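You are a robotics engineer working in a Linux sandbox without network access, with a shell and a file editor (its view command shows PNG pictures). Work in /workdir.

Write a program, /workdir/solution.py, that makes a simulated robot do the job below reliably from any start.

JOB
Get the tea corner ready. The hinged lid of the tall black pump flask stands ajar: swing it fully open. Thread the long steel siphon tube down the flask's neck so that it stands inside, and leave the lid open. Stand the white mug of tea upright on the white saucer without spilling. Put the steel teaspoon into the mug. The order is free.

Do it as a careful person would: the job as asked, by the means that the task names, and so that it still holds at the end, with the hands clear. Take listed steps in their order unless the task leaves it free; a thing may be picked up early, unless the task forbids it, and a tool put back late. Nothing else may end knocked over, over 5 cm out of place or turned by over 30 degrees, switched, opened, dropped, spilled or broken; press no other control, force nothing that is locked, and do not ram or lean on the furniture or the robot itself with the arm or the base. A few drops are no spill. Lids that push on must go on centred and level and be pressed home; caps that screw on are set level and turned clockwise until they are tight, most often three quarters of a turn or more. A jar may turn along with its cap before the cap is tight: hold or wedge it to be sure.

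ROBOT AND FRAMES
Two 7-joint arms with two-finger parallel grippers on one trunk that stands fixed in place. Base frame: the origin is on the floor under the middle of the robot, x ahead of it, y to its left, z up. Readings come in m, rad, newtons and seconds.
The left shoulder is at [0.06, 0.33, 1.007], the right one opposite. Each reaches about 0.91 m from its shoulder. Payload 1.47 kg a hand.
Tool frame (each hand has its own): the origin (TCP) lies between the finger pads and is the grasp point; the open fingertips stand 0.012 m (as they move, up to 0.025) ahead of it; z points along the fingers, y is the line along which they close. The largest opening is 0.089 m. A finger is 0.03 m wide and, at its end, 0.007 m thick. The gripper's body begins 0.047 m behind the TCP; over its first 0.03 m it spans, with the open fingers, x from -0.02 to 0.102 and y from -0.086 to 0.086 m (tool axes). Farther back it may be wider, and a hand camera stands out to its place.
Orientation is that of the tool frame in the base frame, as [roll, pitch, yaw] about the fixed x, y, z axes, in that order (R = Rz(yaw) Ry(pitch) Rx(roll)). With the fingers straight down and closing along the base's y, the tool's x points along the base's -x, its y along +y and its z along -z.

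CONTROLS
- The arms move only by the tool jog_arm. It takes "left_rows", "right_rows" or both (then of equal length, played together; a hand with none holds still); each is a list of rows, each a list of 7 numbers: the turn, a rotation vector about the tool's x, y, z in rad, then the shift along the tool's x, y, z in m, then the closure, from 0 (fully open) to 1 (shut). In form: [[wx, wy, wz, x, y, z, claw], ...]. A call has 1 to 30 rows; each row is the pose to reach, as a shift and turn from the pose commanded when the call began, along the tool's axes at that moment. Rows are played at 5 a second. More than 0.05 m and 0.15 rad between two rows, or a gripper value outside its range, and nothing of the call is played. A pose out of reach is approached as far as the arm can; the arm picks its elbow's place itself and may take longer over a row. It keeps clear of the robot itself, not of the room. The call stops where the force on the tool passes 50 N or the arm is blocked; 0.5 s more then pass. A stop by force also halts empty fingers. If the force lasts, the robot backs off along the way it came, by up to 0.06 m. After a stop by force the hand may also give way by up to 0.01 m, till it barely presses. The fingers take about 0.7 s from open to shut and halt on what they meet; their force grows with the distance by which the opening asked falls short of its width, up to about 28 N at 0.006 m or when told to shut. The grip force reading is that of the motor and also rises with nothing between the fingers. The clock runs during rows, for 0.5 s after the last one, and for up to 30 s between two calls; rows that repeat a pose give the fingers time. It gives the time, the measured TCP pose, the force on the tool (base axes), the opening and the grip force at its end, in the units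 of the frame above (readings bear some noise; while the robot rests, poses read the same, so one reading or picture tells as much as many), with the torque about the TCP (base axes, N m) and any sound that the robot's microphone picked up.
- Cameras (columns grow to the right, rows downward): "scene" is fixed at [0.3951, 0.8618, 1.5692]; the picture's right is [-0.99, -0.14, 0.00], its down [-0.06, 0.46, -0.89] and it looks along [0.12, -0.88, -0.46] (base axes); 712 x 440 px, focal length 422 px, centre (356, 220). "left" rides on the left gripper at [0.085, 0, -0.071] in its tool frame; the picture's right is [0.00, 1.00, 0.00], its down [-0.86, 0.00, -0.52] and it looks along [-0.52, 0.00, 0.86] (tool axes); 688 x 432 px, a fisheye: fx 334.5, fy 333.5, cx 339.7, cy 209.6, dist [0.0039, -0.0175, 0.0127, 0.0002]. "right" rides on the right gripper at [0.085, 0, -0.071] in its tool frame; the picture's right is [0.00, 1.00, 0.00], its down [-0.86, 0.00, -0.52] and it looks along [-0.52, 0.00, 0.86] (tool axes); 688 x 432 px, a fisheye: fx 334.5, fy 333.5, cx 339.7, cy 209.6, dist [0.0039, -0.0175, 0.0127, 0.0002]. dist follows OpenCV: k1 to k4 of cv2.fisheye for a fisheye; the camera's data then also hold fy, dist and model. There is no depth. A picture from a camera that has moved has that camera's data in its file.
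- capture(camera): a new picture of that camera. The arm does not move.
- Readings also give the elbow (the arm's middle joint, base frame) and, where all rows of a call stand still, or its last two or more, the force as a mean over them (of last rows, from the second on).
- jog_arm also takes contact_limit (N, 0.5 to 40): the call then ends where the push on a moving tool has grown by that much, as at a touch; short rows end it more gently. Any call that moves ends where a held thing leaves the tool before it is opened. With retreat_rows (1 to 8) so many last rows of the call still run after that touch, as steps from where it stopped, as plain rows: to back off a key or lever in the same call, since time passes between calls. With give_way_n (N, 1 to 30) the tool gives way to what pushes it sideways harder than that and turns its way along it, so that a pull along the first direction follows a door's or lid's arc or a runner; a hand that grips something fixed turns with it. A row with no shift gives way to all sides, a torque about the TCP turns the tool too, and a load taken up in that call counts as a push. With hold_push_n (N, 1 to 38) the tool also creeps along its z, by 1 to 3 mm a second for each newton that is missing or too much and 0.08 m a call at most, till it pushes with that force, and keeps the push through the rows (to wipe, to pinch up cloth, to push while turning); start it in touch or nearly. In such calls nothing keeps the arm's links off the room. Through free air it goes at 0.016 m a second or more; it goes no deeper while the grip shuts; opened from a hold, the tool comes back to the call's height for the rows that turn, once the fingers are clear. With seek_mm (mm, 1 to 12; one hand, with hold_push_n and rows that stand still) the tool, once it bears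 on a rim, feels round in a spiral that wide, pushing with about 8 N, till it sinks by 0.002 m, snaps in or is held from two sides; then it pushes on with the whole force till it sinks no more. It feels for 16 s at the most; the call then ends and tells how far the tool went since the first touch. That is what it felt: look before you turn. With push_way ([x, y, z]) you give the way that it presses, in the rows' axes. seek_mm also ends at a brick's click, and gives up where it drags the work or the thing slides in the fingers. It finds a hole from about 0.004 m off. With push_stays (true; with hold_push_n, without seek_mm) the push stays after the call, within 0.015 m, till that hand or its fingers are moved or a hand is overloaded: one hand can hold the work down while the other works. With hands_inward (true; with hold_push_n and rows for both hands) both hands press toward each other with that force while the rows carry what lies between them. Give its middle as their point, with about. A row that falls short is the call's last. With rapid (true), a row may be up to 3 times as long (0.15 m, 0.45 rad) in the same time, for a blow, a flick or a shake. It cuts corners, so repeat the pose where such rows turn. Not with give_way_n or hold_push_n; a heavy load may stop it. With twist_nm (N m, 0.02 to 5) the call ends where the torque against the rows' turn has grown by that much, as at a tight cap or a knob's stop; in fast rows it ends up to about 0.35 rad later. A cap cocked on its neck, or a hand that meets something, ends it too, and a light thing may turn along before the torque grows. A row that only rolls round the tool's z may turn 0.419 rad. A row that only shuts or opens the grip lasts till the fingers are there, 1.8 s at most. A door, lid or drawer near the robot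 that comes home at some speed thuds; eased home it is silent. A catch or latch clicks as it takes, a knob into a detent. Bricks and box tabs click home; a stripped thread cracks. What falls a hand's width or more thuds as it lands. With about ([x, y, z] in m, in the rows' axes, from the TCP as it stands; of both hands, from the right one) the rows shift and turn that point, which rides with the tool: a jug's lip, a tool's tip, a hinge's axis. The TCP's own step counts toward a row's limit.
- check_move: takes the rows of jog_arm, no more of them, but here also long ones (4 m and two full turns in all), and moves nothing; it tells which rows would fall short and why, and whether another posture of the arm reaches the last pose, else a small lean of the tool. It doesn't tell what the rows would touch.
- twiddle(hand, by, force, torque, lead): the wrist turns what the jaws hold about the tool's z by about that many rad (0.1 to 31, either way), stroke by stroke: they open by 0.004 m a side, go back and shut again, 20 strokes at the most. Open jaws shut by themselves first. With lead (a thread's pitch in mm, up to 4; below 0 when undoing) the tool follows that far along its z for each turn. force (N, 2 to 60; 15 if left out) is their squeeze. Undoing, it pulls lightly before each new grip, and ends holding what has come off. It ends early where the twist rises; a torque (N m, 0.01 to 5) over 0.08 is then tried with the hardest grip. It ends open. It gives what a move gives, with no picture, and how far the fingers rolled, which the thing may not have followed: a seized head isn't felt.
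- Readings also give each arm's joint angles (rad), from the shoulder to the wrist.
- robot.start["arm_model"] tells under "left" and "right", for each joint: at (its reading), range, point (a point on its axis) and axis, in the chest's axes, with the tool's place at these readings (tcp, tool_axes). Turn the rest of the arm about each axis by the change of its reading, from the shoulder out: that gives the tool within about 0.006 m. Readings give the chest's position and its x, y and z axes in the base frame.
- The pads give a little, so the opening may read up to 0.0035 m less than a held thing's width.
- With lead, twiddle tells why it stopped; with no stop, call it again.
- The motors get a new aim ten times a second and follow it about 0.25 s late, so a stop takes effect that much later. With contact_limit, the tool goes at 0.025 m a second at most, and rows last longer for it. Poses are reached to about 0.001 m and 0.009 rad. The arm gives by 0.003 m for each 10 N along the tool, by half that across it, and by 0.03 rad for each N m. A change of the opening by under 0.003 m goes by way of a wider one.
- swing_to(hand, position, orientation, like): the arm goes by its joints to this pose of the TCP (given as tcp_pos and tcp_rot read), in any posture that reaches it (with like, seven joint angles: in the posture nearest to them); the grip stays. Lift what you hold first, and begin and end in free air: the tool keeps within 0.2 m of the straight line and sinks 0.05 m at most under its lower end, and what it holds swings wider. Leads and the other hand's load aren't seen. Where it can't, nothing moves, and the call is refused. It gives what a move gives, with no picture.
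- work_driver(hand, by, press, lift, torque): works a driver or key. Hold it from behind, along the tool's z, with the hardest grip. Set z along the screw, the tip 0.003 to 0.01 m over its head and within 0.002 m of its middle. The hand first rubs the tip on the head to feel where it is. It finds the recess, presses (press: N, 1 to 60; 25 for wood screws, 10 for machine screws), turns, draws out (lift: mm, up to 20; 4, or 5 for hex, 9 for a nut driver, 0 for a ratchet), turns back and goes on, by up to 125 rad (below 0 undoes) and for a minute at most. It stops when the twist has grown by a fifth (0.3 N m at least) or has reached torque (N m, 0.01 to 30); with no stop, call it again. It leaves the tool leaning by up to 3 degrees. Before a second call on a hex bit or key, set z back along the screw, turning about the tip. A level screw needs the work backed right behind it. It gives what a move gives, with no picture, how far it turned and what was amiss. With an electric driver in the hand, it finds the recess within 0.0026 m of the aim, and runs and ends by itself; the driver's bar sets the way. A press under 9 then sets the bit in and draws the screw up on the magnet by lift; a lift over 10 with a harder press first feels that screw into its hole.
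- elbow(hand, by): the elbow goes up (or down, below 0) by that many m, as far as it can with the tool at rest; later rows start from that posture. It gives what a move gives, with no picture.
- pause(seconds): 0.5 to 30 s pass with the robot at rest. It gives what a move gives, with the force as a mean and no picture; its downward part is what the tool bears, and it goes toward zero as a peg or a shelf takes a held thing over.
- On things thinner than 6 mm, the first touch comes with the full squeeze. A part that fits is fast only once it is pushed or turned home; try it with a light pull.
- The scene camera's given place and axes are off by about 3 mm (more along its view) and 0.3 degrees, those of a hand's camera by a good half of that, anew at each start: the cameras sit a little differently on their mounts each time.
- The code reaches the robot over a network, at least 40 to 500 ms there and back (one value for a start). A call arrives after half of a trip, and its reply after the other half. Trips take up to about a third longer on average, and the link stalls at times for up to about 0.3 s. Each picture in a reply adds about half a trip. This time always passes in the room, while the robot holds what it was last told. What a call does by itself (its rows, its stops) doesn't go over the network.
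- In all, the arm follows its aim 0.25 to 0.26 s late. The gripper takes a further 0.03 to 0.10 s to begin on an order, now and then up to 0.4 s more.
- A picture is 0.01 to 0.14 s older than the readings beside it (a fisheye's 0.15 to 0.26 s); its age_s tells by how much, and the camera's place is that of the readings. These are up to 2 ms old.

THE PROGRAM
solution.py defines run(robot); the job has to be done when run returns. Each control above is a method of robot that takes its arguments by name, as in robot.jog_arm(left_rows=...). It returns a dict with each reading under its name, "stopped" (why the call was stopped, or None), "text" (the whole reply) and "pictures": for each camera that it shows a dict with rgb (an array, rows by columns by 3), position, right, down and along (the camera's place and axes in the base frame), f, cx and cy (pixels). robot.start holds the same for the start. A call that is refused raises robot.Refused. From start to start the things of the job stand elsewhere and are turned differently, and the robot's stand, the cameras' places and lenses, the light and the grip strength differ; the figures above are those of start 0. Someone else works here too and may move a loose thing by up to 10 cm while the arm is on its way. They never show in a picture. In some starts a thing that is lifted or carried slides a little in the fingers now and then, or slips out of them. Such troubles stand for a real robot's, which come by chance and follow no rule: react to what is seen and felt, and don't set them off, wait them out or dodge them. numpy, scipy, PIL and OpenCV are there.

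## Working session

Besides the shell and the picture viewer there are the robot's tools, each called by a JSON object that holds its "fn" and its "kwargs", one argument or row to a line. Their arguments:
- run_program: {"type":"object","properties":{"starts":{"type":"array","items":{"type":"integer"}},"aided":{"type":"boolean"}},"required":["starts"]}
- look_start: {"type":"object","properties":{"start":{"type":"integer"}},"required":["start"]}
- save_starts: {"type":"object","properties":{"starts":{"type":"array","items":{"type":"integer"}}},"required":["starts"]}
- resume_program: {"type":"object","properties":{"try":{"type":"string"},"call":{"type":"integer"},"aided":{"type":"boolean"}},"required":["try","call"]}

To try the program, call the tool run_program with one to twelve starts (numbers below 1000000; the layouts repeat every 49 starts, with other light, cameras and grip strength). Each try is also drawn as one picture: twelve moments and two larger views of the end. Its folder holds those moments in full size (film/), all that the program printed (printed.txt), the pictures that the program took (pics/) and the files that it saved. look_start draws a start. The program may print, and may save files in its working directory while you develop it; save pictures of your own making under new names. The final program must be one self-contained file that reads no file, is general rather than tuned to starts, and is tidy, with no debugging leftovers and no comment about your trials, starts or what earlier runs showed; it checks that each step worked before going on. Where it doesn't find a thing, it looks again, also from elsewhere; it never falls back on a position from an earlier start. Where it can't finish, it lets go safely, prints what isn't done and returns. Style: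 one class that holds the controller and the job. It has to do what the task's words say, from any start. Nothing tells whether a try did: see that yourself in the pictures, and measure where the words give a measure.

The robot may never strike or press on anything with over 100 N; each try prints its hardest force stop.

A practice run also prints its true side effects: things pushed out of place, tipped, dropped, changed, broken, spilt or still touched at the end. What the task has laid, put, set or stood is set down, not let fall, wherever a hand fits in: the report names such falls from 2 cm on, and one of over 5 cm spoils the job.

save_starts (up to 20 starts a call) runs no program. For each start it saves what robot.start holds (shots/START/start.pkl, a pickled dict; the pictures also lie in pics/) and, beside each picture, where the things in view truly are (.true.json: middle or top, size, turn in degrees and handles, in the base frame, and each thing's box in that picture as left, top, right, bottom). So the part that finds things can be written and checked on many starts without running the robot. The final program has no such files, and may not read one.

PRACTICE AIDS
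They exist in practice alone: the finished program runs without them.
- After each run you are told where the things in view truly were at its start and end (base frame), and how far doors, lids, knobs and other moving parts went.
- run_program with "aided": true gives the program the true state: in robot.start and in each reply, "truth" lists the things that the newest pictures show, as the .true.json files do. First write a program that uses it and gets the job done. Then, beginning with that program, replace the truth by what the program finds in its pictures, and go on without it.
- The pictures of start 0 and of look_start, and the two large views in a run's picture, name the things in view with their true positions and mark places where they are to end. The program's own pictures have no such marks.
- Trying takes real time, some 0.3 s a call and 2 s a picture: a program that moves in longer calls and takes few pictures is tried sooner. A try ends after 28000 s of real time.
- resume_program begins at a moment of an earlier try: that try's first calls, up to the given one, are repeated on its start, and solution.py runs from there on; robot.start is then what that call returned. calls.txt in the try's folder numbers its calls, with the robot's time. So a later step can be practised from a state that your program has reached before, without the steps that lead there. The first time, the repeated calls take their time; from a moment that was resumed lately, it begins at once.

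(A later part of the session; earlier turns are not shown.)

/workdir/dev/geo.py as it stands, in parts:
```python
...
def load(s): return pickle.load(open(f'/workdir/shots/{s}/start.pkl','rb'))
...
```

{"fn": "run_program", "kwargs": {
  "starts": [56,110,172,234,93,146,161,205,67,131,269,295],
  "aided": true
}}

```text
start 56: the program ran to its end; ended at 170 s after 82 calls; force stops 0; side effects: none; picture: runs/014_start56/film.png
truly, at the start (base frame, m): far flask lid middle [0.695, -0.236, 1.243], turned to 34.3 degrees (shut 0.0, open 95.0); flask siphon middle [0.518, -0.097, 0.915], turned 148.0 degrees; mug middle [0.699, 0.225, 0.945], turned -116.0 degrees; saucer middle [0.529, 0.211, 0.911], turned 96.0 degrees; teaspoon middle [0.659, -0.036, 0.907], turned 100.0 degrees; far flask pump middle [0.69, -0.21, 1.251], slid to -0.0 (shut 0.0, open 0.022); pump flask middle [0.7, -0.257, 1.046], turned 12.0 degrees
truly, at the end (base frame, m): far flask lid middle [0.677, -0.151, 1.263], turned to 95.0 degrees (shut 0.0, open 95.0); mug middle [0.521, 0.194, 0.952], turned -116.0 degrees; saucer middle [0.529, 0.211, 0.911], turned 96.0 degrees; teaspoon middle [0.536, 0.188, 0.977], turned 105.0 degrees; bottle cap middle [0.776, 0.064, 1.187], turned -140.0 degrees; soap bottle flip cap middle [0.855, 0.204, 1.106], turned to 152.0 degrees (shut 0.0, open 160.0); bottle cap middle [0.853, 0.138, 1.187], turned -132.0 degrees; water bottle middle [0.776, 0.064, 1.045], turned -140.0 degrees; tap spout middle [0.851, 0.546, 1.162], turned to 0.0 degrees (shut 0.0, open 115.0); water bottle middle [0.853, 0.138, 1.045], turned -132.0 degrees; dish soap bottle middle [0.878, 0.23, 1.003], turned 174.0 degrees
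truly, parts that move: far flask lid turns from 0 (shut) to 95 (open) degrees: 34.3 at the start, 34.3 to 95 on the way, 95 at the end; far flask pump slides from 0 (shut) to 22 (open) mm: -0 at the start, -0 to -0 on the way, -0 at the end; soap bottle flip cap turns from 0 (shut) to 160 (open) degrees: 152 at the start, 152 to 152 on the way, 152 at the end; far window handle turns from 0 (shut) to 90 (open) degrees: 0 at the start, 0 to 0 on the way, 0 at the end; tap lever turns from 0 (shut) to 45 (open) degrees: -0 at the start, -0 to -0 on the way, -0 at the end; tap spout turns from 0 (shut) to 115 (open) degrees: 0 at the start, 0 to 0 on the way, 0 at the end
['rise 0.03 True'] 350s 169.3

start 110: the program ran to its end; ended at 181 s after 86 calls; force stops 0; side effects: none; picture: runs/014_start110/film.png
truly, at the start (base frame, m): far flask lid middle [0.618, -0.264, 1.243], turned to 34.3 degrees (shut 0.0, open 95.0); flask siphon middle [0.468, -0.097, 0.915], turned 148.0 degrees; mug middle [0.658, 0.195, 0.945], turned -156.0 degrees; saucer middle [0.461, 0.152, 0.911], turned 174.0 degrees; teaspoon middle [0.629, -0.046, 0.907], turned 167.0 degrees; pump flask middle [0.619, -0.243, 1.046], turned 177.0 degrees
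truly, at the end (base frame, m): far flask lid middle [0.612, -0.35, 1.263], turned to 95.0 degrees (shut 0.0, open 95.0); flask siphon middle [0.619, -0.256, 1.074], turned 101.0 degrees; mug middle [0.444, 0.144, 0.952], turned -156.0 degrees; saucer middle [0.461, 0.152, 0.911], turned 174.0 degrees; teaspoon middle [0.473, 0.17, 0.976], turned -127.0 degrees; bottle cap middle [0.726, 0.064, 1.187], turned -140.0 degrees; water bottle middle [0.726, 0.064, 1.045], turned -140.0 degrees; bottle cap middle [0.803, 0.138, 1.187], turned -132.0 degrees; soap bottle flip cap middle [0.805, 0.204, 1.106], turned to 152.0 degrees (shut 0.0, open 160.0); water bottle middle [0.803, 0.138, 1.045], turned -132.0 degrees; pump flask middle [0.619, -0.243, 1.046], turned 177.0 degrees
truly, parts that move: far flask lid turns from 0 (shut) to 95 (open) degrees: 34.3 at the start, 34.3 to 95 on the way, 95 at the end; soap bottle flip cap turns from 0 (shut) to 160 (open) degrees: 152 at the start, 152 to 152 on the way, 152 at the end; far flask pump slides from 0 (shut) to 22 (open) mm: -0 at the start, -0 to -0 on the way, -0 at the end; tap spout turns from 0 (shut) to 115 (open) degrees: 0 at the start, 0 to 0 on the way, 0 at the end; tap lever turns from 0 (shut) to 45 (open) degrees: -0 at the start, -0 to -0 on the way, -0 at the end
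['rise 0.008 True'] 365s 180.9

start 172: the program ran to its end; ended at 179 s after 84 calls; force stops 0; side effects: none; picture: runs/014_start172/film.png
truly, at the start (base frame, m): far flask lid middle [0.544, -0.155, 1.243], turned to 34.3 degrees (shut 0.0, open 95.0); flask siphon middle [0.418, -0.097, 0.915], turned 148.0 degrees; mug middle [0.583, 0.225, 0.945], turned -99.0 degrees; saucer middle [0.43, 0.19, 0.911], turned -90.0 degrees; teaspoon middle [0.383, 0.073, 0.907], turned 176.0 degrees; pump flask middle [0.544, -0.134, 1.046], turned 178.0 degrees; bottle cap middle [0.676, 0.064, 1.187], turned -140.0 degrees
truly, at the end (base frame, m): far flask lid middle [0.541, -0.242, 1.263], turned to 95.0 degrees (shut 0.0, open 95.0); flask siphon middle [0.543, -0.151, 1.074], turned 135.0 degrees; mug middle [0.428, 0.17, 0.952], turned -99.0 degrees; saucer middle [0.43, 0.19, 0.911], turned -90.0 degrees; teaspoon middle [0.44, 0.208, 0.976], turned -109.0 degrees; bottle cap middle [0.676, 0.064, 1.187], turned -140.0 degrees; water bottle middle [0.676, 0.064, 1.045], turned -140.0 degrees; soap bottle flip cap middle [0.755, 0.204, 1.106], turned to 152.0 degrees (shut 0.0, open 160.0); bottle cap middle [0.753, 0.138, 1.187], turned -132.0 degrees; water bottle middle [0.753, 0.138, 1.045], turned -132.0 degrees; pump flask middle [0.544, -0.134, 1.046], turned 178.0 degrees; dish soap bottle middle [0.778, 0.23, 1.003], turned 174.0 degrees; bottle cap middle [0.823, 0.033, 1.187], turned -65.0 degrees
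truly, parts that move: far flask lid turns from 0 (shut) to 95 (open) degrees: 34.3 at the start, 34.3 to 95 on the way, 95 at the end; soap bottle flip cap turns from 0 (shut) to 160 (open) degrees: 152 at the start, 152 to 152 on the way, 152 at the end; far flask pump slides from 0 (shut) to 22 (open) mm: -0 at the start, -0 to -0 on the way, -0 at the end; far window handle turns from 0 (shut) to 90 (open) degrees: 0 at the start, 0 to 0 on the way, 0 at the end; tap spout turns from 0 (shut) to 115 (open) degrees: 0 at the start, 0 to 0 on the way, 0 at the end; tap lever turns from 0 (shut) to 45 (open) degrees: -0 at the start, -0 to -0 on the way, -0 at the end
['rise 0.0 False'] 366s 178.4

start 234: the program ran to its end; ended at 185 s after 85 calls; force stops 0; side effects: none; picture: runs/014_start234/film.png
truly, at the start (base frame, m): far flask lid middle [0.675, -0.239, 1.243], turned to 34.3 degrees (shut 0.0, open 95.0); flask siphon middle [0.518, -0.147, 0.915], turned 148.0 degrees; mug middle [0.667, 0.172, 0.945], turned 69.0 degrees; saucer middle [0.466, 0.144, 0.911], turned -174.0 degrees; teaspoon middle [0.66, -0.002, 0.907], turned -104.0 degrees; pump flask middle [0.673, -0.218, 1.046], turned -174.0 degrees
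truly, at the end (base frame, m): far flask lid middle [0.684, -0.325, 1.263], turned to 95.0 degrees (shut 0.0, open 95.0); flask siphon middle [0.671, -0.231, 1.074], turned 116.0 degrees; mug middle [0.473, 0.162, 0.952], turned 69.0 degrees; saucer middle [0.466, 0.144, 0.911], turned -174.0 degrees; teaspoon middle [0.469, 0.161, 0.974], turned -118.0 degrees; bottle cap middle [0.776, 0.014, 1.187], turned -140.0 degrees; water bottle middle [0.776, 0.014, 1.045], turned -140.0 degrees; pump flask middle [0.673, -0.218, 1.046], turned -174.0 degrees; bottle cap middle [0.853, 0.088, 1.187], turned -132.0 degrees; water bottle middle [0.853, 0.088, 1.045], turned -132.0 degrees; soap bottle flip cap middle [0.855, 0.154, 1.106], turned to 152.0 degrees (shut 0.0, open 160.0)
truly, parts that move: far flask lid turns from 0 (shut) to 95 (open) degrees: 34.3 at the start, 34.3 to 95 on the way, 95 at the end; soap bottle flip cap turns from 0 (shut) to 160 (open) degrees: 152 at the start, 152 to 152 on the way, 152 at the end; far flask pump slides from 0 (shut) to 22 (open) mm: -0 at the start, -0 to -0 on the way, -0 at the end; tap spout turns from 0 (shut) to 115 (open) degrees: 0 at the start, 0 to 0 on the way, 0 at the end; tap lever turns from 0 (shut) to 45 (open) degrees: -0 at the start, -0 to -0 on the way, -0 at the end; far window handle turns from 0 (shut) to 90 (open) degrees: 0 at the start, 0 to 0 on the way, 0 at the end
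['rise 0.0 True'] 368s 185.0

start 93: the program ran to its end; ended at 244 s after 104 calls; force stops 0; side effects: none; picture: runs/014_start93/film.png
truly, at the start (base frame, m): far flask lid middle [0.62, -0.253, 1.243], turned to 34.3 degrees (shut 0.0, open 95.0); flask siphon middle [0.468, -0.097, 0.915], turned 148.0 degrees; mug middle [0.646, 0.234, 0.945], turned -91.0 degrees; saucer middle [0.441, 0.206, 0.911], turned -124.0 degrees; teaspoon middle [0.375, 0.007, 0.907], turned 81.0 degrees; far flask pump middle [0.594, -0.248, 1.251], slid to -0.0 (shut 0.0, open 0.022); pump flask middle [0.641, -0.258, 1.046], turned 78.0 degrees
truly, at the end (base frame, m): flask top [0.632, -0.254, 0.949], turned 83.0 degrees; mug middle [0.442, 0.187, 0.952], turned -91.0 degrees; saucer middle [0.441, 0.206, 0.911], turned -124.0 degrees; teaspoon middle [0.428, 0.191, 0.975], turned 45.0 degrees; bottle cap middle [0.726, 0.064, 1.187], turned -140.0 degrees; soap bottle flip cap middle [0.805, 0.204, 1.106], turned to 152.0 degrees (shut 0.0, open 160.0); water bottle middle [0.726, 0.064, 1.045], turned -140.0 degrees; bottle cap middle [0.803, 0.138, 1.187], turned -132.0 degrees; water bottle middle [0.803, 0.138, 1.045], turned -132.0 degrees; dish soap bottle middle [0.828, 0.23, 1.003], turned 174.0 degrees; tap lever middle [0.834, 0.417, 0.974], turned to -0.0 degrees (shut 0.0, open 45.0); tap spout middle [0.801, 0.546, 1.162], turned to 0.0 degrees (shut 0.0, open 115.0); pump flask middle [0.645, -0.255, 1.046], turned 83.0 degrees; bottle cap middle [0.873, 0.033, 1.187], turned -65.0 degrees
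truly, parts that move: far flask lid turns from 0 (shut) to 95 (open) degrees: 34.3 at the start, 34.1 to 95 on the way, 95 at the end; far flask pump slides from 0 (shut) to 22 (open) mm: -0 at the start, -0 to -0 on the way, -0 at the end; soap bottle flip cap turns from 0 (shut) to 160 (open) degrees: 152 at the start, 152 to 152 on the way, 152 at the end; tap spout turns from 0 (shut) to 115 (open) degrees: 0 at the start, 0 to 0 on the way, 0 at the end; tap lever turns from 0 (shut) to 45 (open) degrees: -0 at the start, -0 to -0 on the way, -0 at the end; far window handle turns from 0 (shut) to 90 (open) degrees: 0 at the start, 0 to 0 on the way, 0 at the end
['rise 0.03 True'] 459s 243.1

start 146: the program ran to its end; ended at 283 s after 115 calls; force stops 0; side effects: none; picture: runs/014_start146/film.png
truly, at the start (base frame, m): far flask lid middle [0.71, -0.267, 1.243], turned to 34.3 degrees (shut 0.0, open 95.0); flask siphon middle [0.418, -0.147, 0.915], turned 148.0 degrees; mug middle [0.6, 0.159, 0.945], turned 90.0 degrees; saucer middle [0.456, 0.183, 0.911], turned 178.0 degrees; teaspoon middle [0.506, -0.086, 0.907], turned -86.0 degrees; far flask pump middle [0.684, -0.272, 1.251], slid to -0.0 (shut 0.0, open 0.022); pump flask middle [0.731, -0.263, 1.046], turned 101.0 degrees
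truly, at the end (base frame, m): far flask lid middle [0.625, -0.283, 1.263], turned to 95.0 degrees (shut 0.0, open 95.0); flask siphon middle [0.714, -0.26, 1.074], turned -37.0 degrees; mug middle [0.455, 0.201, 0.952], turned 90.0 degrees; saucer middle [0.456, 0.183, 0.911], turned 178.0 degrees; teaspoon middle [0.452, 0.198, 0.973], turned -112.0 degrees; bottle cap middle [0.676, 0.014, 1.187], turned -140.0 degrees; water bottle middle [0.676, 0.014, 1.045], turned -140.0 degrees; bottle cap middle [0.753, 0.088, 1.187], turned -132.0 degrees; soap bottle flip cap middle [0.755, 0.154, 1.106], turned to 152.0 degrees (shut 0.0, open 160.0); water bottle middle [0.753, 0.088, 1.045], turned -132.0 degrees; dish soap bottle middle [0.778, 0.18, 1.003], turned 174.0 degrees; bottle cap middle [0.823, -0.017, 1.187], turned -65.0 degrees; water bottle middle [0.823, -0.017, 1.045], turned -65.0 degrees
truly, parts that move: far flask lid turns from 0 (shut) to 95 (open) degrees: 34.3 at the start, 34.2 to 95 on the way, 95 at the end; far flask pump slides from 0 (shut) to 22 (open) mm: -0 at the start, -0 to -0 on the way, -0 at the end; soap bottle flip cap turns from 0 (shut) to 160 (open) degrees: 152 at the start, 152 to 152 on the way, 152 at the end; tap spout turns from 0 (shut) to 115 (open) degrees: 0 at the start, 0 to 0 on the way, 0 at the end; far window handle turns from 0 (shut) to 90 (open) degrees: 0 at the start, 0 to 0 on the way, 0 at the end; tap lever turns from 0 (shut) to 45 (open) degrees: -0 at the start, -0 to -0 on the way, -0 at the end
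['lid! the lid stands at 65 degrees', 'rise 0.045 False', 'spoon! the fingers missed the spoon'] 515s 281.6

start 161: the program ran to its end; ended at 210 s after 90 calls; force stops 0; side effects: flask was pushed out of place; picture: runs/014_start161/film.png
truly, at the start (base frame, m): far flask lid middle [0.712, -0.274, 1.243], turned to 34.3 degrees (shut 0.0, open 95.0); flask siphon middle [0.518, -0.097, 0.915], turned 148.0 degrees; mug middle [0.7, 0.209, 0.945], turned 90.0 degrees; saucer middle [0.549, 0.193, 0.911], turned -10.0 degrees; teaspoon middle [0.508, 0.056, 0.907], turned -5.0 degrees; far flask pump middle [0.698, -0.251, 1.251], slid to -0.0 (shut 0.0, open 0.022)
truly, at the end (base frame, m): far flask lid middle [0.701, -0.238, 1.263], turned to 95.0 degrees (shut 0.0, open 95.0); flask top [0.693, -0.333, 0.949], turned -5.0 degrees; mug middle [0.549, 0.213, 0.952], turned 90.0 degrees; saucer middle [0.549, 0.193, 0.911], turned -10.0 degrees; teaspoon middle [0.544, 0.092, 0.907], turned -1.0 degrees; bottle cap middle [0.776, 0.064, 1.187], turned -140.0 degrees; water bottle middle [0.776, 0.064, 1.045], turned -140.0 degrees; bottle cap middle [0.853, 0.138, 1.187], turned -132.0 degrees; soap bottle flip cap middle [0.855, 0.204, 1.106], turned to 152.0 degrees (shut 0.0, open 160.0); water bottle middle [0.853, 0.138, 1.045], turned -132.0 degrees; far flask pump middle [0.703, -0.218, 1.243], slid to -0.0 (shut 0.0, open 0.022); bottle cap middle [0.923, 0.033, 1.187], turned -65.0 degrees; dish soap bottle middle [0.878, 0.23, 1.003], turned 174.0 degrees
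truly, parts that move: far flask lid turns from 0 (shut) to 95 (open) degrees: 34.3 at the start, 34.3 to 95 on the way, 95 at the end; far flask pump slides from 0 (shut) to 22 (open) mm: -0 at the start, -0 to -0 on the way, -0 at the end; soap bottle flip cap turns from 0 (shut) to 160 (open) degrees: 152 at the start, 152 to 152 on the way, 152 at the end; tap spout turns from 0 (shut) to 115 (open) degrees: 0 at the start, 0 to 0 on the way, 0 at the end; tap lever turns from 0 (shut) to 45 (open) degrees: -0 at the start, -0 to -0 on the way, -0 at the end; far window handle turns from 0 (shut) to 90 (open) degrees: 0 at the start, 0 to 0 on the way, 0 at the end
['rise 0.03 True', 'spoon! the fingers missed the spoon', 'spoon! the fingers missed the spoon'] 382s 209.6

start 205: the program ran to its end; ended at 228 s after 101 calls; force stops 0; side effects: none; picture: runs/014_start205/film.png
truly, at the start (base frame, m): far flask lid middle [0.617, -0.612, 1.243], turned to 34.3 degrees (shut 0.0, open 95.0); flask siphon middle [0.318, -0.447, 0.915], turned 148.0 degrees; flask top [0.609, -0.614, 0.949], turned -78.0 degrees; mug middle [0.5, -0.141, 0.945], turned 90.0 degrees; saucer middle [0.305, -0.136, 0.911], turned -119.0 degrees; teaspoon middle [0.477, -0.417, 0.907], turned -161.0 degrees; tap spout middle [0.651, 0.196, 1.162], turned to 0.0 degrees (shut 0.0, open 115.0)
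truly, at the end (base frame, m): far flask lid middle [0.701, -0.594, 1.263], turned to 95.0 degrees (shut 0.0, open 95.0); flask siphon middle [0.605, -0.609, 1.074], turned -167.0 degrees; flask top [0.609, -0.614, 0.949], turned -78.0 degrees; mug middle [0.306, -0.117, 0.952], turned 90.0 degrees; saucer middle [0.305, -0.136, 0.911], turned -119.0 degrees; teaspoon middle [0.399, -0.255, 0.907], turned -49.0 degrees; bottle cap middle [0.576, -0.286, 1.187], turned -140.0 degrees; soap bottle flip cap middle [0.655, -0.146, 1.106], turned to 152.0 degrees (shut 0.0, open 160.0); bottle cap middle [0.653, -0.212, 1.187], turned -132.0 degrees; water bottle middle [0.576, -0.286, 1.045], turned -140.0 degrees; water bottle middle [0.653, -0.212, 1.045], turned -132.0 degrees; dish soap bottle middle [0.678, -0.12, 1.003], turned 174.0 degrees; tap spout middle [0.651, 0.196, 1.162], turned to 0.0 degrees (shut 0.0, open 115.0); tap lever middle [0.684, 0.067, 0.974], turned to -0.0 degrees (shut 0.0, open 45.0)
truly, parts that move: far flask lid turns from 0 (shut) to 95 (open) degrees: 34.3 at the start, 34.3 to 95 on the way, 95 at the end; tap spout turns from 0 (shut) to 115 (open) degrees: 0 at the start, 0 to 0 on the way, 0 at the end; soap bottle flip cap turns from 0 (shut) to 160 (open) degrees: 152 at the start, 152 to 152 on the way, 152 at the end; tap lever turns from 0 (shut) to 45 (open) degrees: -0 at the start, -0 to -0 on the way, -0 at the end; far flask pump slides from 0 (shut) to 22 (open) mm: -0 at the start, -0 to -0 on the way, -0 at the end; far window handle turns from 0 (shut) to 90 (open) degrees: 0 at the start, 0 to 0 on the way, 0 at the end
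['siphon! the right hand did not get where it was sent (stopped in row 7 (right hand): the held thing left the tool; the commanded pose is now the measured one)', 'rise 0.0 False', 'spoon! the right hand did not get where it was sent (stopped in row 7 (right hand): the held thing left the tool; the commanded pose is now the measured one)', 'spoon! the fingers missed the spoon'] 429s 227.2

start 67: the program ran to its end; ended at 167 s after 90 calls; force stops 0; side effects: teaspoon on the floor; teaspoon was dropped, not set down; picture: runs/014_start67/film.png
truly, at the start (base frame, m): far flask lid middle [0.602, -0.169, 1.243], turned to 34.3 degrees (shut 0.0, open 95.0); flask siphon middle [0.418, -0.097, 0.915], turned 148.0 degrees; mug middle [0.6, 0.209, 0.945], turned 90.0 degrees; saucer middle [0.407, 0.204, 0.911], turned -81.0 degrees; teaspoon middle [0.533, 0.092, 0.907], turned 89.0 degrees; pump flask middle [0.609, -0.148, 1.046], turned 162.0 degrees; bottle cap middle [0.676, 0.064, 1.187], turned -140.0 degrees
truly, at the end (base frame, m): far flask lid middle [0.571, -0.252, 1.263], turned to 95.0 degrees (shut 0.0, open 95.0); flask siphon middle [0.479, -0.114, 0.915], turned -153.0 degrees; mug middle [0.406, 0.224, 0.952], turned 90.0 degrees; saucer middle [0.407, 0.204, 0.911], turned -81.0 degrees; teaspoon middle [0.207, 0.146, 0.036], turned -116.0 degrees; bottle cap middle [0.676, 0.064, 1.187], turned -140.0 degrees; water bottle middle [0.676, 0.064, 1.045], turned -140.0 degrees; bottle cap middle [0.753, 0.138, 1.187], turned -132.0 degrees; soap bottle flip cap middle [0.755, 0.204, 1.106], turned to 152.0 degrees (shut 0.0, open 160.0); water bottle middle [0.753, 0.138, 1.045], turned -132.0 degrees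; dish soap bottle middle [0.778, 0.23, 1.003], turned 174.0 degrees; bottle cap middle [0.823, 0.033, 1.187], turned -65.0 degrees; pump flask middle [0.608, -0.15, 1.046], turned 160.0 degrees
truly, parts that move: far flask lid turns from 0 (shut) to 95 (open) degrees: 34.3 at the start, 34.3 to 95 on the way, 95 at the end; soap bottle flip cap turns from 0 (shut) to 160 (open) degrees: 152 at the start, 152 to 152 on the way, 152 at the end; far flask pump slides from 0 (shut) to 22 (open) mm: -0 at the start, -0 to -0 on the way, -0 at the end; far window handle turns from 0 (shut) to 90 (open) degrees: 0 at the start, 0 to 0 on the way, 0 at the end; tap spout turns from 0 (shut) to 115 (open) degrees: 0 at the start, 0 to 0 on the way, 0 at the end; tap lever turns from 0 (shut) to 45 (open) degrees: -0 at the start, -0 to -0 on the way, -0 at the end
['siphon! the right hand did not get where it was sent (stopped in row 1 (right hand): the held thing left the tool; the commanded pose is now the measured one)', 'siphon! the fingers missed the siphon', 'rise None 0', 'spoon! the left hand did not get where it was sent (stopped in row 21 (left hand): the held thing left the tool; the commanded pose is now the measured one)', 'spoon! the fingers missed the spoon'] 316s 166.8

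start 131: the program ran to its end; ended at 200 s after 97 calls; force stops 0; side effects: cover saucer was pushed out of place; picture: runs/014_start131/film.png
truly, at the start (base frame, m): far flask lid middle [0.689, -0.099, 1.243], turned to 34.3 degrees (shut 0.0, open 95.0); flask siphon middle [0.468, -0.097, 0.915], turned 148.0 degrees; mug middle [0.65, 0.209, 0.945], turned 90.0 degrees; saucer middle [0.454, 0.2, 0.911], turned 170.0 degrees; teaspoon middle [0.416, -0.089, 0.907], turned 93.0 degrees; pump flask middle [0.668, -0.101, 1.046], turned -85.0 degrees
truly, at the end (base frame, m): far flask lid middle [0.775, -0.092, 1.263], turned to 95.0 degrees (shut 0.0, open 95.0); flask siphon middle [0.683, -0.101, 1.074], turned -179.0 degrees; flask top [0.681, -0.1, 0.949], turned -85.0 degrees; mug middle [0.465, 0.222, 0.949], turned 90.0 degrees; saucer middle [0.386, 0.205, 0.929], turned 171.0 degrees; teaspoon middle [0.474, 0.223, 0.971], turned -86.0 degrees; water bottle middle [0.726, 0.064, 1.045], turned -140.0 degrees; bottle cap middle [0.726, 0.064, 1.187], turned -140.0 degrees; pump flask middle [0.668, -0.101, 1.046], turned -85.0 degrees; water bottle middle [0.803, 0.138, 1.045], turned -132.0 degrees; bottle cap middle [0.803, 0.138, 1.187], turned -132.0 degrees; soap bottle flip cap middle [0.805, 0.204, 1.106], turned to 152.0 degrees (shut 0.0, open 160.0); dish soap bottle middle [0.828, 0.23, 1.003], turned 174.0 degrees
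truly, parts that move: far flask lid turns from 0 (shut) to 95 (open) degrees: 34.3 at the start, 34.3 to 95 on the way, 95 at the end; soap bottle flip cap turns from 0 (shut) to 160 (open) degrees: 152 at the start, 152 to 152 on the way, 152 at the end; far flask pump slides from 0 (shut) to 22 (open) mm: -0 at the start, -0 to -0 on the way, -0 at the end; far window handle turns from 0 (shut) to 90 (open) degrees: 0 at the start, 0 to 0 on the way, 0 at the end; tap spout turns from 0 (shut) to 115 (open) degrees: 0 at the start, 0 to 0 on the way, 0 at the end; tap lever turns from 0 (shut) to 45 (open) degrees: -0 at the start, -0 to -0 on the way, -0 at the end
['rise 0.0 True', 'spoon! the left hand did not get where it was sent (stopped in row 7 (left hand): the held thing left the tool; the commanded pose is now the measured one)'] 415s 200.2

start 269: the program ran to its end; ended at 163 s after 86 calls; force stops 0; side effects: none; picture: runs/014_start269/film.png
truly, at the start (base frame, m): far flask lid middle [0.745, -0.155, 1.243], turned to 34.3 degrees (shut 0.0, open 95.0); flask siphon middle [0.468, -0.097, 0.915], turned 148.0 degrees; mug middle [0.639, 0.218, 0.945], turned -122.0 degrees; saucer middle [0.429, 0.218, 0.911], turned -169.0 degrees; teaspoon middle [0.407, 0.072, 0.907], turned -20.0 degrees
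truly, at the end (base frame, m): far flask lid middle [0.765, -0.071, 1.263], turned to 95.0 degrees (shut 0.0, open 95.0); flask siphon middle [0.425, -0.074, 0.915], turned -167.0 degrees; flask top [0.743, -0.163, 0.949], turned -14.0 degrees; mug middle [0.42, 0.202, 0.952], turned -122.0 degrees; saucer middle [0.429, 0.218, 0.911], turned -169.0 degrees; teaspoon middle [0.418, 0.207, 0.974], turned 36.0 degrees; bottle cap middle [0.726, 0.064, 1.187], turned -140.0 degrees; bottle cap middle [0.803, 0.138, 1.187], turned -132.0 degrees; soap bottle flip cap middle [0.805, 0.204, 1.106], turned to 152.0 degrees (shut 0.0, open 160.0); water bottle middle [0.726, 0.064, 1.045], turned -140.0 degrees; water bottle middle [0.803, 0.138, 1.045], turned -132.0 degrees; far flask pump middle [0.77, -0.051, 1.243], slid to -0.0 (shut 0.0, open 0.022); dish soap bottle middle [0.828, 0.23, 1.003], turned 174.0 degrees; bottle cap middle [0.873, 0.033, 1.187], turned -65.0 degrees
truly, parts that move: far flask lid turns from 0 (shut) to 95 (open) degrees: 34.3 at the start, 34.3 to 95 on the way, 95 at the end; soap bottle flip cap turns from 0 (shut) to 160 (open) degrees: 152 at the start, 152 to 152 on the way, 152 at the end; far flask pump slides from 0 (shut) to 22 (open) mm: -0 at the start, -0 to -0 on the way, -0 at the end; tap spout turns from 0 (shut) to 115 (open) degrees: 0 at the start, 0 to 0 on the way, 0 at the end; tap lever turns from 0 (shut) to 45 (open) degrees: -0 at the start, -0 to -0 on the way, -0 at the end; far window handle turns from 0 (shut) to 90 (open) degrees: 0 at the start, 0 to 0 on the way, 0 at the end
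['siphon! the right hand did not get where it was sent (stopped in row 9 (right hand): the held thing left the tool; the commanded pose is now the measured one)', 'siphon! the fingers missed the siphon', 'rise None 0'] 317s 162.9

start 295: the program ran to its end; ended at 207 s after 87 calls; force stops 0; side effects: none; picture: runs/014_start295/film.png
truly, at the start (base frame, m): far flask lid middle [0.765, -0.24, 1.243], turned to 34.3 degrees (shut 0.0, open 95.0); flask siphon middle [0.468, -0.097, 0.915], turned 148.0 degrees; mug middle [0.643, 0.201, 0.945], turned 29.0 degrees; saucer middle [0.411, 0.233, 0.911], turned -85.0 degrees; teaspoon middle [0.54, 0.07, 0.907], turned 0.0 degrees
truly, at the end (base frame, m): far flask lid middle [0.767, -0.153, 1.263], turned to 95.0 degrees (shut 0.0, open 95.0); flask siphon middle [0.763, -0.241, 1.074], turned -115.0 degrees; mug middle [0.429, 0.243, 0.952], turned 29.0 degrees; saucer middle [0.411, 0.233, 0.911], turned -85.0 degrees; teaspoon middle [0.391, 0.234, 0.976], turned -2.0 degrees; bottle cap middle [0.726, 0.064, 1.187], turned -140.0 degrees; water bottle middle [0.726, 0.064, 1.045], turned -140.0 degrees; soap bottle flip cap middle [0.805, 0.204, 1.106], turned to 152.0 degrees (shut 0.0, open 160.0); bottle cap middle [0.803, 0.138, 1.187], turned -132.0 degrees; water bottle middle [0.803, 0.138, 1.045], turned -132.0 degrees; dish soap bottle middle [0.828, 0.23, 1.003], turned 174.0 degrees
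truly, parts that move: far flask lid turns from 0 (shut) to 95 (open) degrees: 34.3 at the start, 34.3 to 95 on the way, 95 at the end; soap bottle flip cap turns from 0 (shut) to 160 (open) degrees: 152 at the start, 152 to 152 on the way, 152 at the end; far flask pump slides from 0 (shut) to 22 (open) mm: -0 at the start, -0 to -0 on the way, -0 at the end; tap spout turns from 0 (shut) to 115 (open) degrees: 0 at the start, 0 to 0 on the way, 0 at the end; tap lever turns from 0 (shut) to 45 (open) degrees: -0 at the start, -0 to -0 on the way, -0 at the end; far window handle turns from 0 (shut) to 90 (open) degrees: 0 at the start, 0 to 0 on the way, 0 at the end
['rise 0.016 True'] 408s 206.9
```

```bash
cd /workdir
cat > dev/lg.py <<'E'
import sys,pickle,numpy as np,glob
np.set_printoptions(precision=3,suppress=True,linewidth=200)
def data(s): return pickle.load(open(sorted(glob.glob(f'/workdir/runs/*_start{s}/data.pkl'))[-1],'rb'))
def show(s,t0,t1,name=None):
    for n,kw,r in data(s)['log']:
        if t0<=r['time_s']<=t1:
            h='left' if 'left_rows' in kw else 'right'; rows=kw.get(h+'_rows',[])
            t=[t for t in r.get('truth') or [] if t['name']==name]
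            print(r['time_s'],h[0],len(rows),'CL' if 'contact_limit' in kw else '',r[h+'_tcp_pos'],'F',r[h+'_ft_force'],'w',r[h+'_opening'],r[h+'_grip_force'],(r['stopped'] or '')[11:62],[t[0].get(k) for k in ('centre','yaw','tilt','now') if k in t[0]] if t else '',[l for l in r['text'].split('\n') if 'sound' in l.lower() or 'thud' in l or 'heard' in l] or '')
if __name__=='__main__':
    if len(sys.argv)==2: print([(d['now']['time_s'],d['stage'][:3]+':'+d['tag']) for d in data(sys.argv[1])['data'] if d['cam']=='scene'])
    else: show(sys.argv[1],float(sys.argv[2]),float(sys.argv[3]),' '.join(sys.argv[4:]))
E
for s in 161 205 67 269 131; do python3 dev/lg.py $s; done
```

```text
[(0.0, 'sta:survey'), (14.3, 'lid:find_flask'), (49.5, 'lid:check_flask'), (64.8, 'lid:let_go'), (64.8, 'lid:find_flask'), (85.0, 'sip:check_siphon'), (113.3, 'sip:check_flask'), (128.4, 'sip:let_go'), (128.4, 'sip:done_siphon'), (146.8, 'mug:check_mug'), (160.9, 'mug:check_saucer'), (169.1, 'mug:let_go'), (177.8, 'spo:check_spoon'), (188.2, 'spo:trouble'), (192.8, 'spo:check_spoon'), (203.7, 'spo:trouble'), (203.7, 'spo:done_spoon')]
[(0.0, 'sta:survey'), (23.8, 'lid:find_flask'), (35.1, 'lid:check_flask'), (50.5, 'lid:let_go'), (50.5, 'lid:find_flask'), (71.0, 'sip:check_siphon'), (80.4, 'sip:trouble'), (86.8, 'sip:check_siphon'), (109.7, 'sip:check_flask'), (127.1, 'sip:let_go'), (127.1, 'sip:done_siphon'), (141.9, 'mug:check_mug'), (157.7, 'mug:check_saucer'), (165.8, 'mug:let_go'), (174.6, 'spo:check_spoon'), (191.9, 'spo:trouble'), (208.1, 'spo:check_spoon'), (218.9, 'spo:trouble'), (218.9, 'spo:done_spoon')]
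[(0.0, 'sta:survey'), (11.8, 'lid:find_flask'), (22.4, 'lid:check_flask'), (36.1, 'lid:let_go'), (36.1, 'lid:find_flask'), (58.8, 'sip:check_siphon'), (70.0, 'sip:trouble'), (78.3, 'sip:check_siphon'), (83.7, 'sip:trouble'), (83.7, 'sip:done_siphon'), (100.4, 'mug:check_mug'), (114.1, 'mug:check_saucer'), (120.8, 'mug:let_go'), (131.8, 'spo:check_spoon'), (145.0, 'spo:trouble'), (152.1, 'spo:check_spoon'), (161.3, 'spo:trouble'), (161.3, 'spo:done_spoon')]
[(0.0, 'sta:survey'), (11.7, 'lid:find_flask'), (31.6, 'lid:check_flask'), (45.4, 'lid:let_go'), (45.4, 'lid:find_flask'), (62.5, 'sip:check_siphon'), (71.0, 'sip:trouble'), (77.3, 'sip:check_siphon'), (86.8, 'sip:trouble'), (86.8, 'sip:done_siphon'), (106.1, 'mug:check_mug'), (121.1, 'mug:check_saucer'), (127.9, 'mug:let_go'), (133.7, 'spo:check_spoon'), (146.5, 'spo:check_mug'), (156.6, 'spo:let_go'), (156.6, 'spo:done_spoon')]
[(0.0, 'sta:survey'), (17.7, 'lid:find_flask'), (32.5, 'lid:check_flask'), (46.6, 'lid:let_go'), (46.6, 'lid:find_flask'), (70.4, 'sip:check_siphon'), (93.6, 'sip:check_flask'), (112.3, 'sip:let_go'), (112.3, 'sip:done_siphon'), (129.9, 'mug:check_mug'), (144.9, 'mug:check_saucer'), (149.6, 'mug:let_go'), (155.9, 'spo:check_spoon'), (163.9, 'spo:trouble'), (169.4, 'spo:check_spoon'), (186.1, 'spo:check_mug'), (195.9, 'spo:let_go'), (195.9, 'spo:done_spoon')]
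```

```bash
cd /workdir && python3 dev/lg.py 161 45 66 far flask lid; echo; python3 dev/lg.py 161 108 129 far flask lid; echo;  python3 dev/lg.py 161 177 189 teaspoon; echo 205;  python3 dev/lg.py 205 72 81 flask siphon;  python3 dev/lg.py 205 177 193 teaspoon; echo 67; python3 dev/lg.py 67 60 71 flask siphon;  python3 dev/lg.py 67 135 146 teaspoon; echo 269;  python3 dev/lg.py 269 64 72 flask siphon; echo 131; python3 dev/lg.py 131 131 164 mug
```

```text
49.5 r 22  [0.7008, -0.3769, 1.2547] F [-0.2, 0.8, 0.6] w 0.0 19.7  [[0.712, -0.274, 1.243], 34.3] 
52.3 r 4  [0.7455, -0.3707, 1.245] F [1.4, -0.7, 0.7] w 0.0 20.2  [[0.712, -0.274, 1.243], 34.3] 
57.7 r 23 CL [0.7097, -0.3132, 1.3233] F [-0.5, -1.0, 0.0] w 0.0 20.1  [[0.693, -0.243, 1.264], 62.0] 
63.2 r 23 CL [0.6622, -0.2296, 1.3543] F [0.9, -1.1, 0.1] w 0.0 19.8  [[0.667, -0.198, 1.263], 95.0] 
64.8 r 3  [0.6795, -0.2603, 1.3578] F [0.2, 0.0, 0.9] w 0.0 20.1  [[0.668, -0.199, 1.263], 95.0] 

108.4 r 20  [0.4749, -0.1172, 1.2041] F [-0.4, 0.5, 0.5] w 0.0464 27.6  [[0.668, -0.199, 1.263], 95.0] 
113.3 r 20  [0.5452, -0.2799, 1.3347] F [-0.1, 0.0, -0.2] w 0.0464 28.1  [[0.668, -0.199, 1.263], 95.0] 
119.8 r 23 CL [0.6223, -0.3085, 1.2726] F [-0.8, 0.1, 0.0] w 0.0464 27.2  [[0.668, -0.199, 1.263], 95.0] 
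125.3 r 23 CL [0.6893, -0.2952, 1.1961] F [-0.7, -1.2, 0.9] w 0.0464 28.0  [[0.668, -0.199, 1.263], 95.0] 
126.7 r 2  [0.6894, -0.2927, 1.1964] F [0.1, 2.2, 3.1] w 0.0548 0.1  [[0.668, -0.199, 1.263], 95.0] 
128.4 r 4  [0.6487, -0.3092, 1.1968] F [3.1, 0.8, 4.8] w 0.0548 0.0  [[0.726, -0.246, 1.264], 95.0] 

177.8 l 17  [0.4619, 0.0603, 1.0017] F [-0.9, 0.5, 0.2] w 0.0354 0.1  [[0.508, 0.056, 0.907], -5.0, 0] 
180.8 l 5  [0.4624, 0.0611, 0.9449] F [-0.1, 0.1, 0.2] w 0.0354 0.0  [[0.544, 0.092, 0.907], -1.0, 18] 
183.0 l 6 CL [0.463, 0.0603, 0.9246] F [-0.8, 0.1, -0.2] w 0.0354 0.1 row 6 (left hand): the force on the tool changed by [[0.544, 0.092, 0.907], -1.0, 18] 
184.5 l 2  [0.4622, 0.0609, 0.9244] F [-0.7, 0.4, -0.2] w 0.0 22.6  [[0.544, 0.092, 0.907], -1.0, 18] 
186.1 l 2  [0.4622, 0.0609, 0.9247] F [1.1, -0.8, 1.0] w 0.0348 0.1  [[0.544, 0.092, 0.907], -1.0, 18] 
188.2 l 6  [0.4616, 0.0613, 1.0026] F [-0.2, -0.1, -0.7] w 0.0348 0.1  [[0.544, 0.092, 0.907], -1.0, 18] 
205
74.0 r 5  [0.3172, -0.5687, 0.959] F [0.6, 0.1, 0.3] w 0.0638 0.1  [[0.318, -0.447, 0.915], 148.0, 84] 
76.5 r 8 CL [0.3175, -0.5495, 0.9358] F [-0.3, -0.4, 0.1] w 0.0638 0.0  [[0.318, -0.447, 0.915], 148.0, 84] 
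78.2 r 2  [0.3173, -0.5494, 0.9359] F [0.2, 0.1, -0.6] w 0.0464 24.0  [[0.318, -0.446, 0.915], 149.0, 85] 
80.4 r 9  [0.3182, -0.5726, 0.9813] F [0.4, 0.3, 0.4] w 0.0001 17.2 row 7 (right hand): the held thing left the tool; t [[0.318, -0.445, 0.915], 145.0, 84] 
177.8 r 5  [0.5201, -0.402, 0.9455] F [-1.0, -0.3, -0.9] w 0.0361 0.1  [[0.477, -0.417, 0.907], -161.0, 0] 
180.2 r 6 CL [0.5198, -0.4029, 0.9246] F [0.0, 0.0, -0.8] w 0.0361 0.1 row 6 (right hand): the force on the tool changed b [[0.477, -0.417, 0.907], -161.0, 0] 
181.8 r 2  [0.5204, -0.4018, 0.9252] F [-0.3, 1.1, 3.3] w 0.0094 24.0  [[0.477, -0.417, 0.907], -161.0, 0] 
184.1 r 7  [0.5211, -0.4011, 1.0015] F [0.0, 0.2, -0.5] w 0.0094 24.0  [[0.478, -0.416, 0.983], -161.0, 0] 
189.8 r 19  [0.3807, -0.3605, 1.0471] F [-0.6, 0.8, -0.4] w 0.0088 23.6  [[0.348, -0.368, 1.012], -149.0, 42] 
191.9 r 18  [0.3714, -0.2856, 1.1077] F [-0.6, -0.1, 1.0] w 0.0 18.7 row 7 (right hand): the held thing left the tool; t [[0.399, -0.255, 0.907], -49.0, 18] ['heard: thud']
67
60.9 r 5  [0.4178, -0.2079, 0.9641] F [0.0, -0.4, -1.0] w 0.064 0.0  [[0.418, -0.097, 0.915], 148.0, 84] 
63.1 r 8 CL [0.4177, -0.1976, 0.9368] F [0.1, 0.0, 0.1] w 0.064 0.0  [[0.418, -0.097, 0.915], 148.0, 84] 
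64.5 r 2  [0.4176, -0.1975, 0.9366] F [0.2, 0.3, 0.3] w 0.0465 25.7  [[0.418, -0.096, 0.915], 148.0, 84] 
66.7 r 8  [0.4187, -0.2262, 1.0191] F [0.3, 0.4, 0.5] w 0.0465 0.1  [[0.421, -0.136, 0.923], 26.0, 84] 
70.0 r 25  [0.4187, -0.2259, 1.0192] F [0.0, 0.3, -0.4] w 0.0 19.0 row 1 (right hand): the held thing left the tool; t [[0.479, -0.115, 0.915], -152.0, 84] 
136.1 l 6 CL [0.5324, 0.0455, 0.9247] F [0.4, 0.4, 0.4] w 0.0354 0.1 row 6 (left hand): the force on the tool changed by [[0.533, 0.092, 0.907], 89.0, 0] 
137.5 l 2  [0.5327, 0.0456, 0.9252] F [0.9, -0.3, 1.7] w 0.0092 25.6  [[0.533, 0.092, 0.907], 89.0, 1] 
139.5 l 7  [0.532, 0.0465, 1.0005] F [0.0, -0.3, -0.6] w 0.0092 25.8  [[0.532, 0.093, 0.982], 89.0, 1] 
145.0 l 25  [0.3463, 0.0794, 1.0759] F [0.0, 0.0, 0.2] w 0.0001 20.9 row 21 (left hand): the held thing left the tool; t [[0.191, 0.16, 0.051], -151.0, 118] ['heard: thud']
269
64.9 r 5  [0.467, -0.2189, 0.9609] F [-0.6, 0.4, -0.8] w 0.064 0.0  [[0.468, -0.097, 0.915], 148.0, 84] 
67.2 r 8 CL [0.4679, -0.2004, 0.9357] F [-0.5, -0.2, -0.5] w 0.064 0.1  [[0.468, -0.097, 0.915], 148.0, 84] 
68.6 r 2  [0.4678, -0.2002, 0.9358] F [-0.2, 0.3, -0.1] w 0.0466 28.1  [[0.469, -0.096, 0.915], 147.0, 84] 
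71.0 r 9  [0.4676, -0.2361, 0.9946] F [-0.1, -0.8, -0.1] w 0.0 20.1 row 9 (right hand): the held thing left the tool; t [[0.425, -0.096, 0.915], -165.0, 84] 
131
132.6 l 4  [0.6506, 0.1907, 0.9978] F [-0.2, 0.7, 0.2] w 0.0888 0.1  [[0.65, 0.209, 0.945], 90.0, 0] 
135.7 l 12 CL [0.6497, 0.1901, 0.9515] F [0.3, 0.1, -0.4] w 0.0888 0.1  [[0.65, 0.209, 0.945], 90.0, 0] 
137.4 l 2  [0.6496, 0.1893, 0.9527] F [-0.8, -0.4, -0.8] w 0.0774 26.1  [[0.65, 0.209, 0.945], 90.0, 0] 
141.2 l 16  [0.5731, 0.1932, 0.9938] F [0.0, -0.7, -4.0] w 0.0774 26.1  [[0.573, 0.212, 0.986], 90.0, 0] 
144.9 l 15  [0.455, 0.2003, 0.9984] F [3.2, -0.5, 2.4] w 0.0789 25.9  [[0.457, 0.222, 0.951], 89.0, 3] 
146.5 l 14 CL [0.4545, 0.2006, 0.9988] F [0.1, 0.6, -2.1] w 0.0789 26.1 row 2 (left hand): the force on the tool changed by [[0.456, 0.222, 0.951], 89.0, 3] 
147.8 l 2  [0.4544, 0.1995, 0.9989] F [0.3, -0.6, -0.2] w 0.0887 0.1  [[0.458, 0.222, 0.95], 89.0, 4] 
149.6 l 6  [0.4548, 0.2018, 1.0683] F [-0.7, 0.2, 0.2] w 0.0887 0.1  [[0.465, 0.222, 0.949], 89.0, 12] 
152.7 l 2  [0.4547, 0.2016, 1.069] F [-0.3, 0.1, -1.0] w 0.0361 0.1  [[0.465, 0.222, 0.949], 89.0, 12] 
155.9 l 11  [0.4165, -0.1349, 1.0008] F [0.9, -0.9, 0.0] w 0.0361 0.1  [[0.465, 0.222, 0.949], 89.0, 12] 
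158.1 l 5  [0.4175, -0.1356, 0.9455] F [-0.2, -0.5, 0.5] w 0.0361 0.0  [[0.465, 0.222, 0.949], 89.0, 12] 
160.2 l 6 CL [0.4181, -0.135, 0.9246] F [-0.1, 0.2, 2.1] w 0.0362 0.4  [[0.465, 0.222, 0.949], 89.0, 12] 
161.4 l 2  [0.4178, -0.1368, 0.9252] F [-1.0, 0.3, 4.6] w 0.009 25.9  [[0.465, 0.222, 0.949], 89.0, 12] 
163.9 l 7  [0.4165, -0.1364, 1.0012] F [-1.0, 0.4, -1.1] w 0.0 18.8 row 7 (left hand): the held thing left the tool; th [[0.465, 0.222, 0.949], 89.0, 12] 
```

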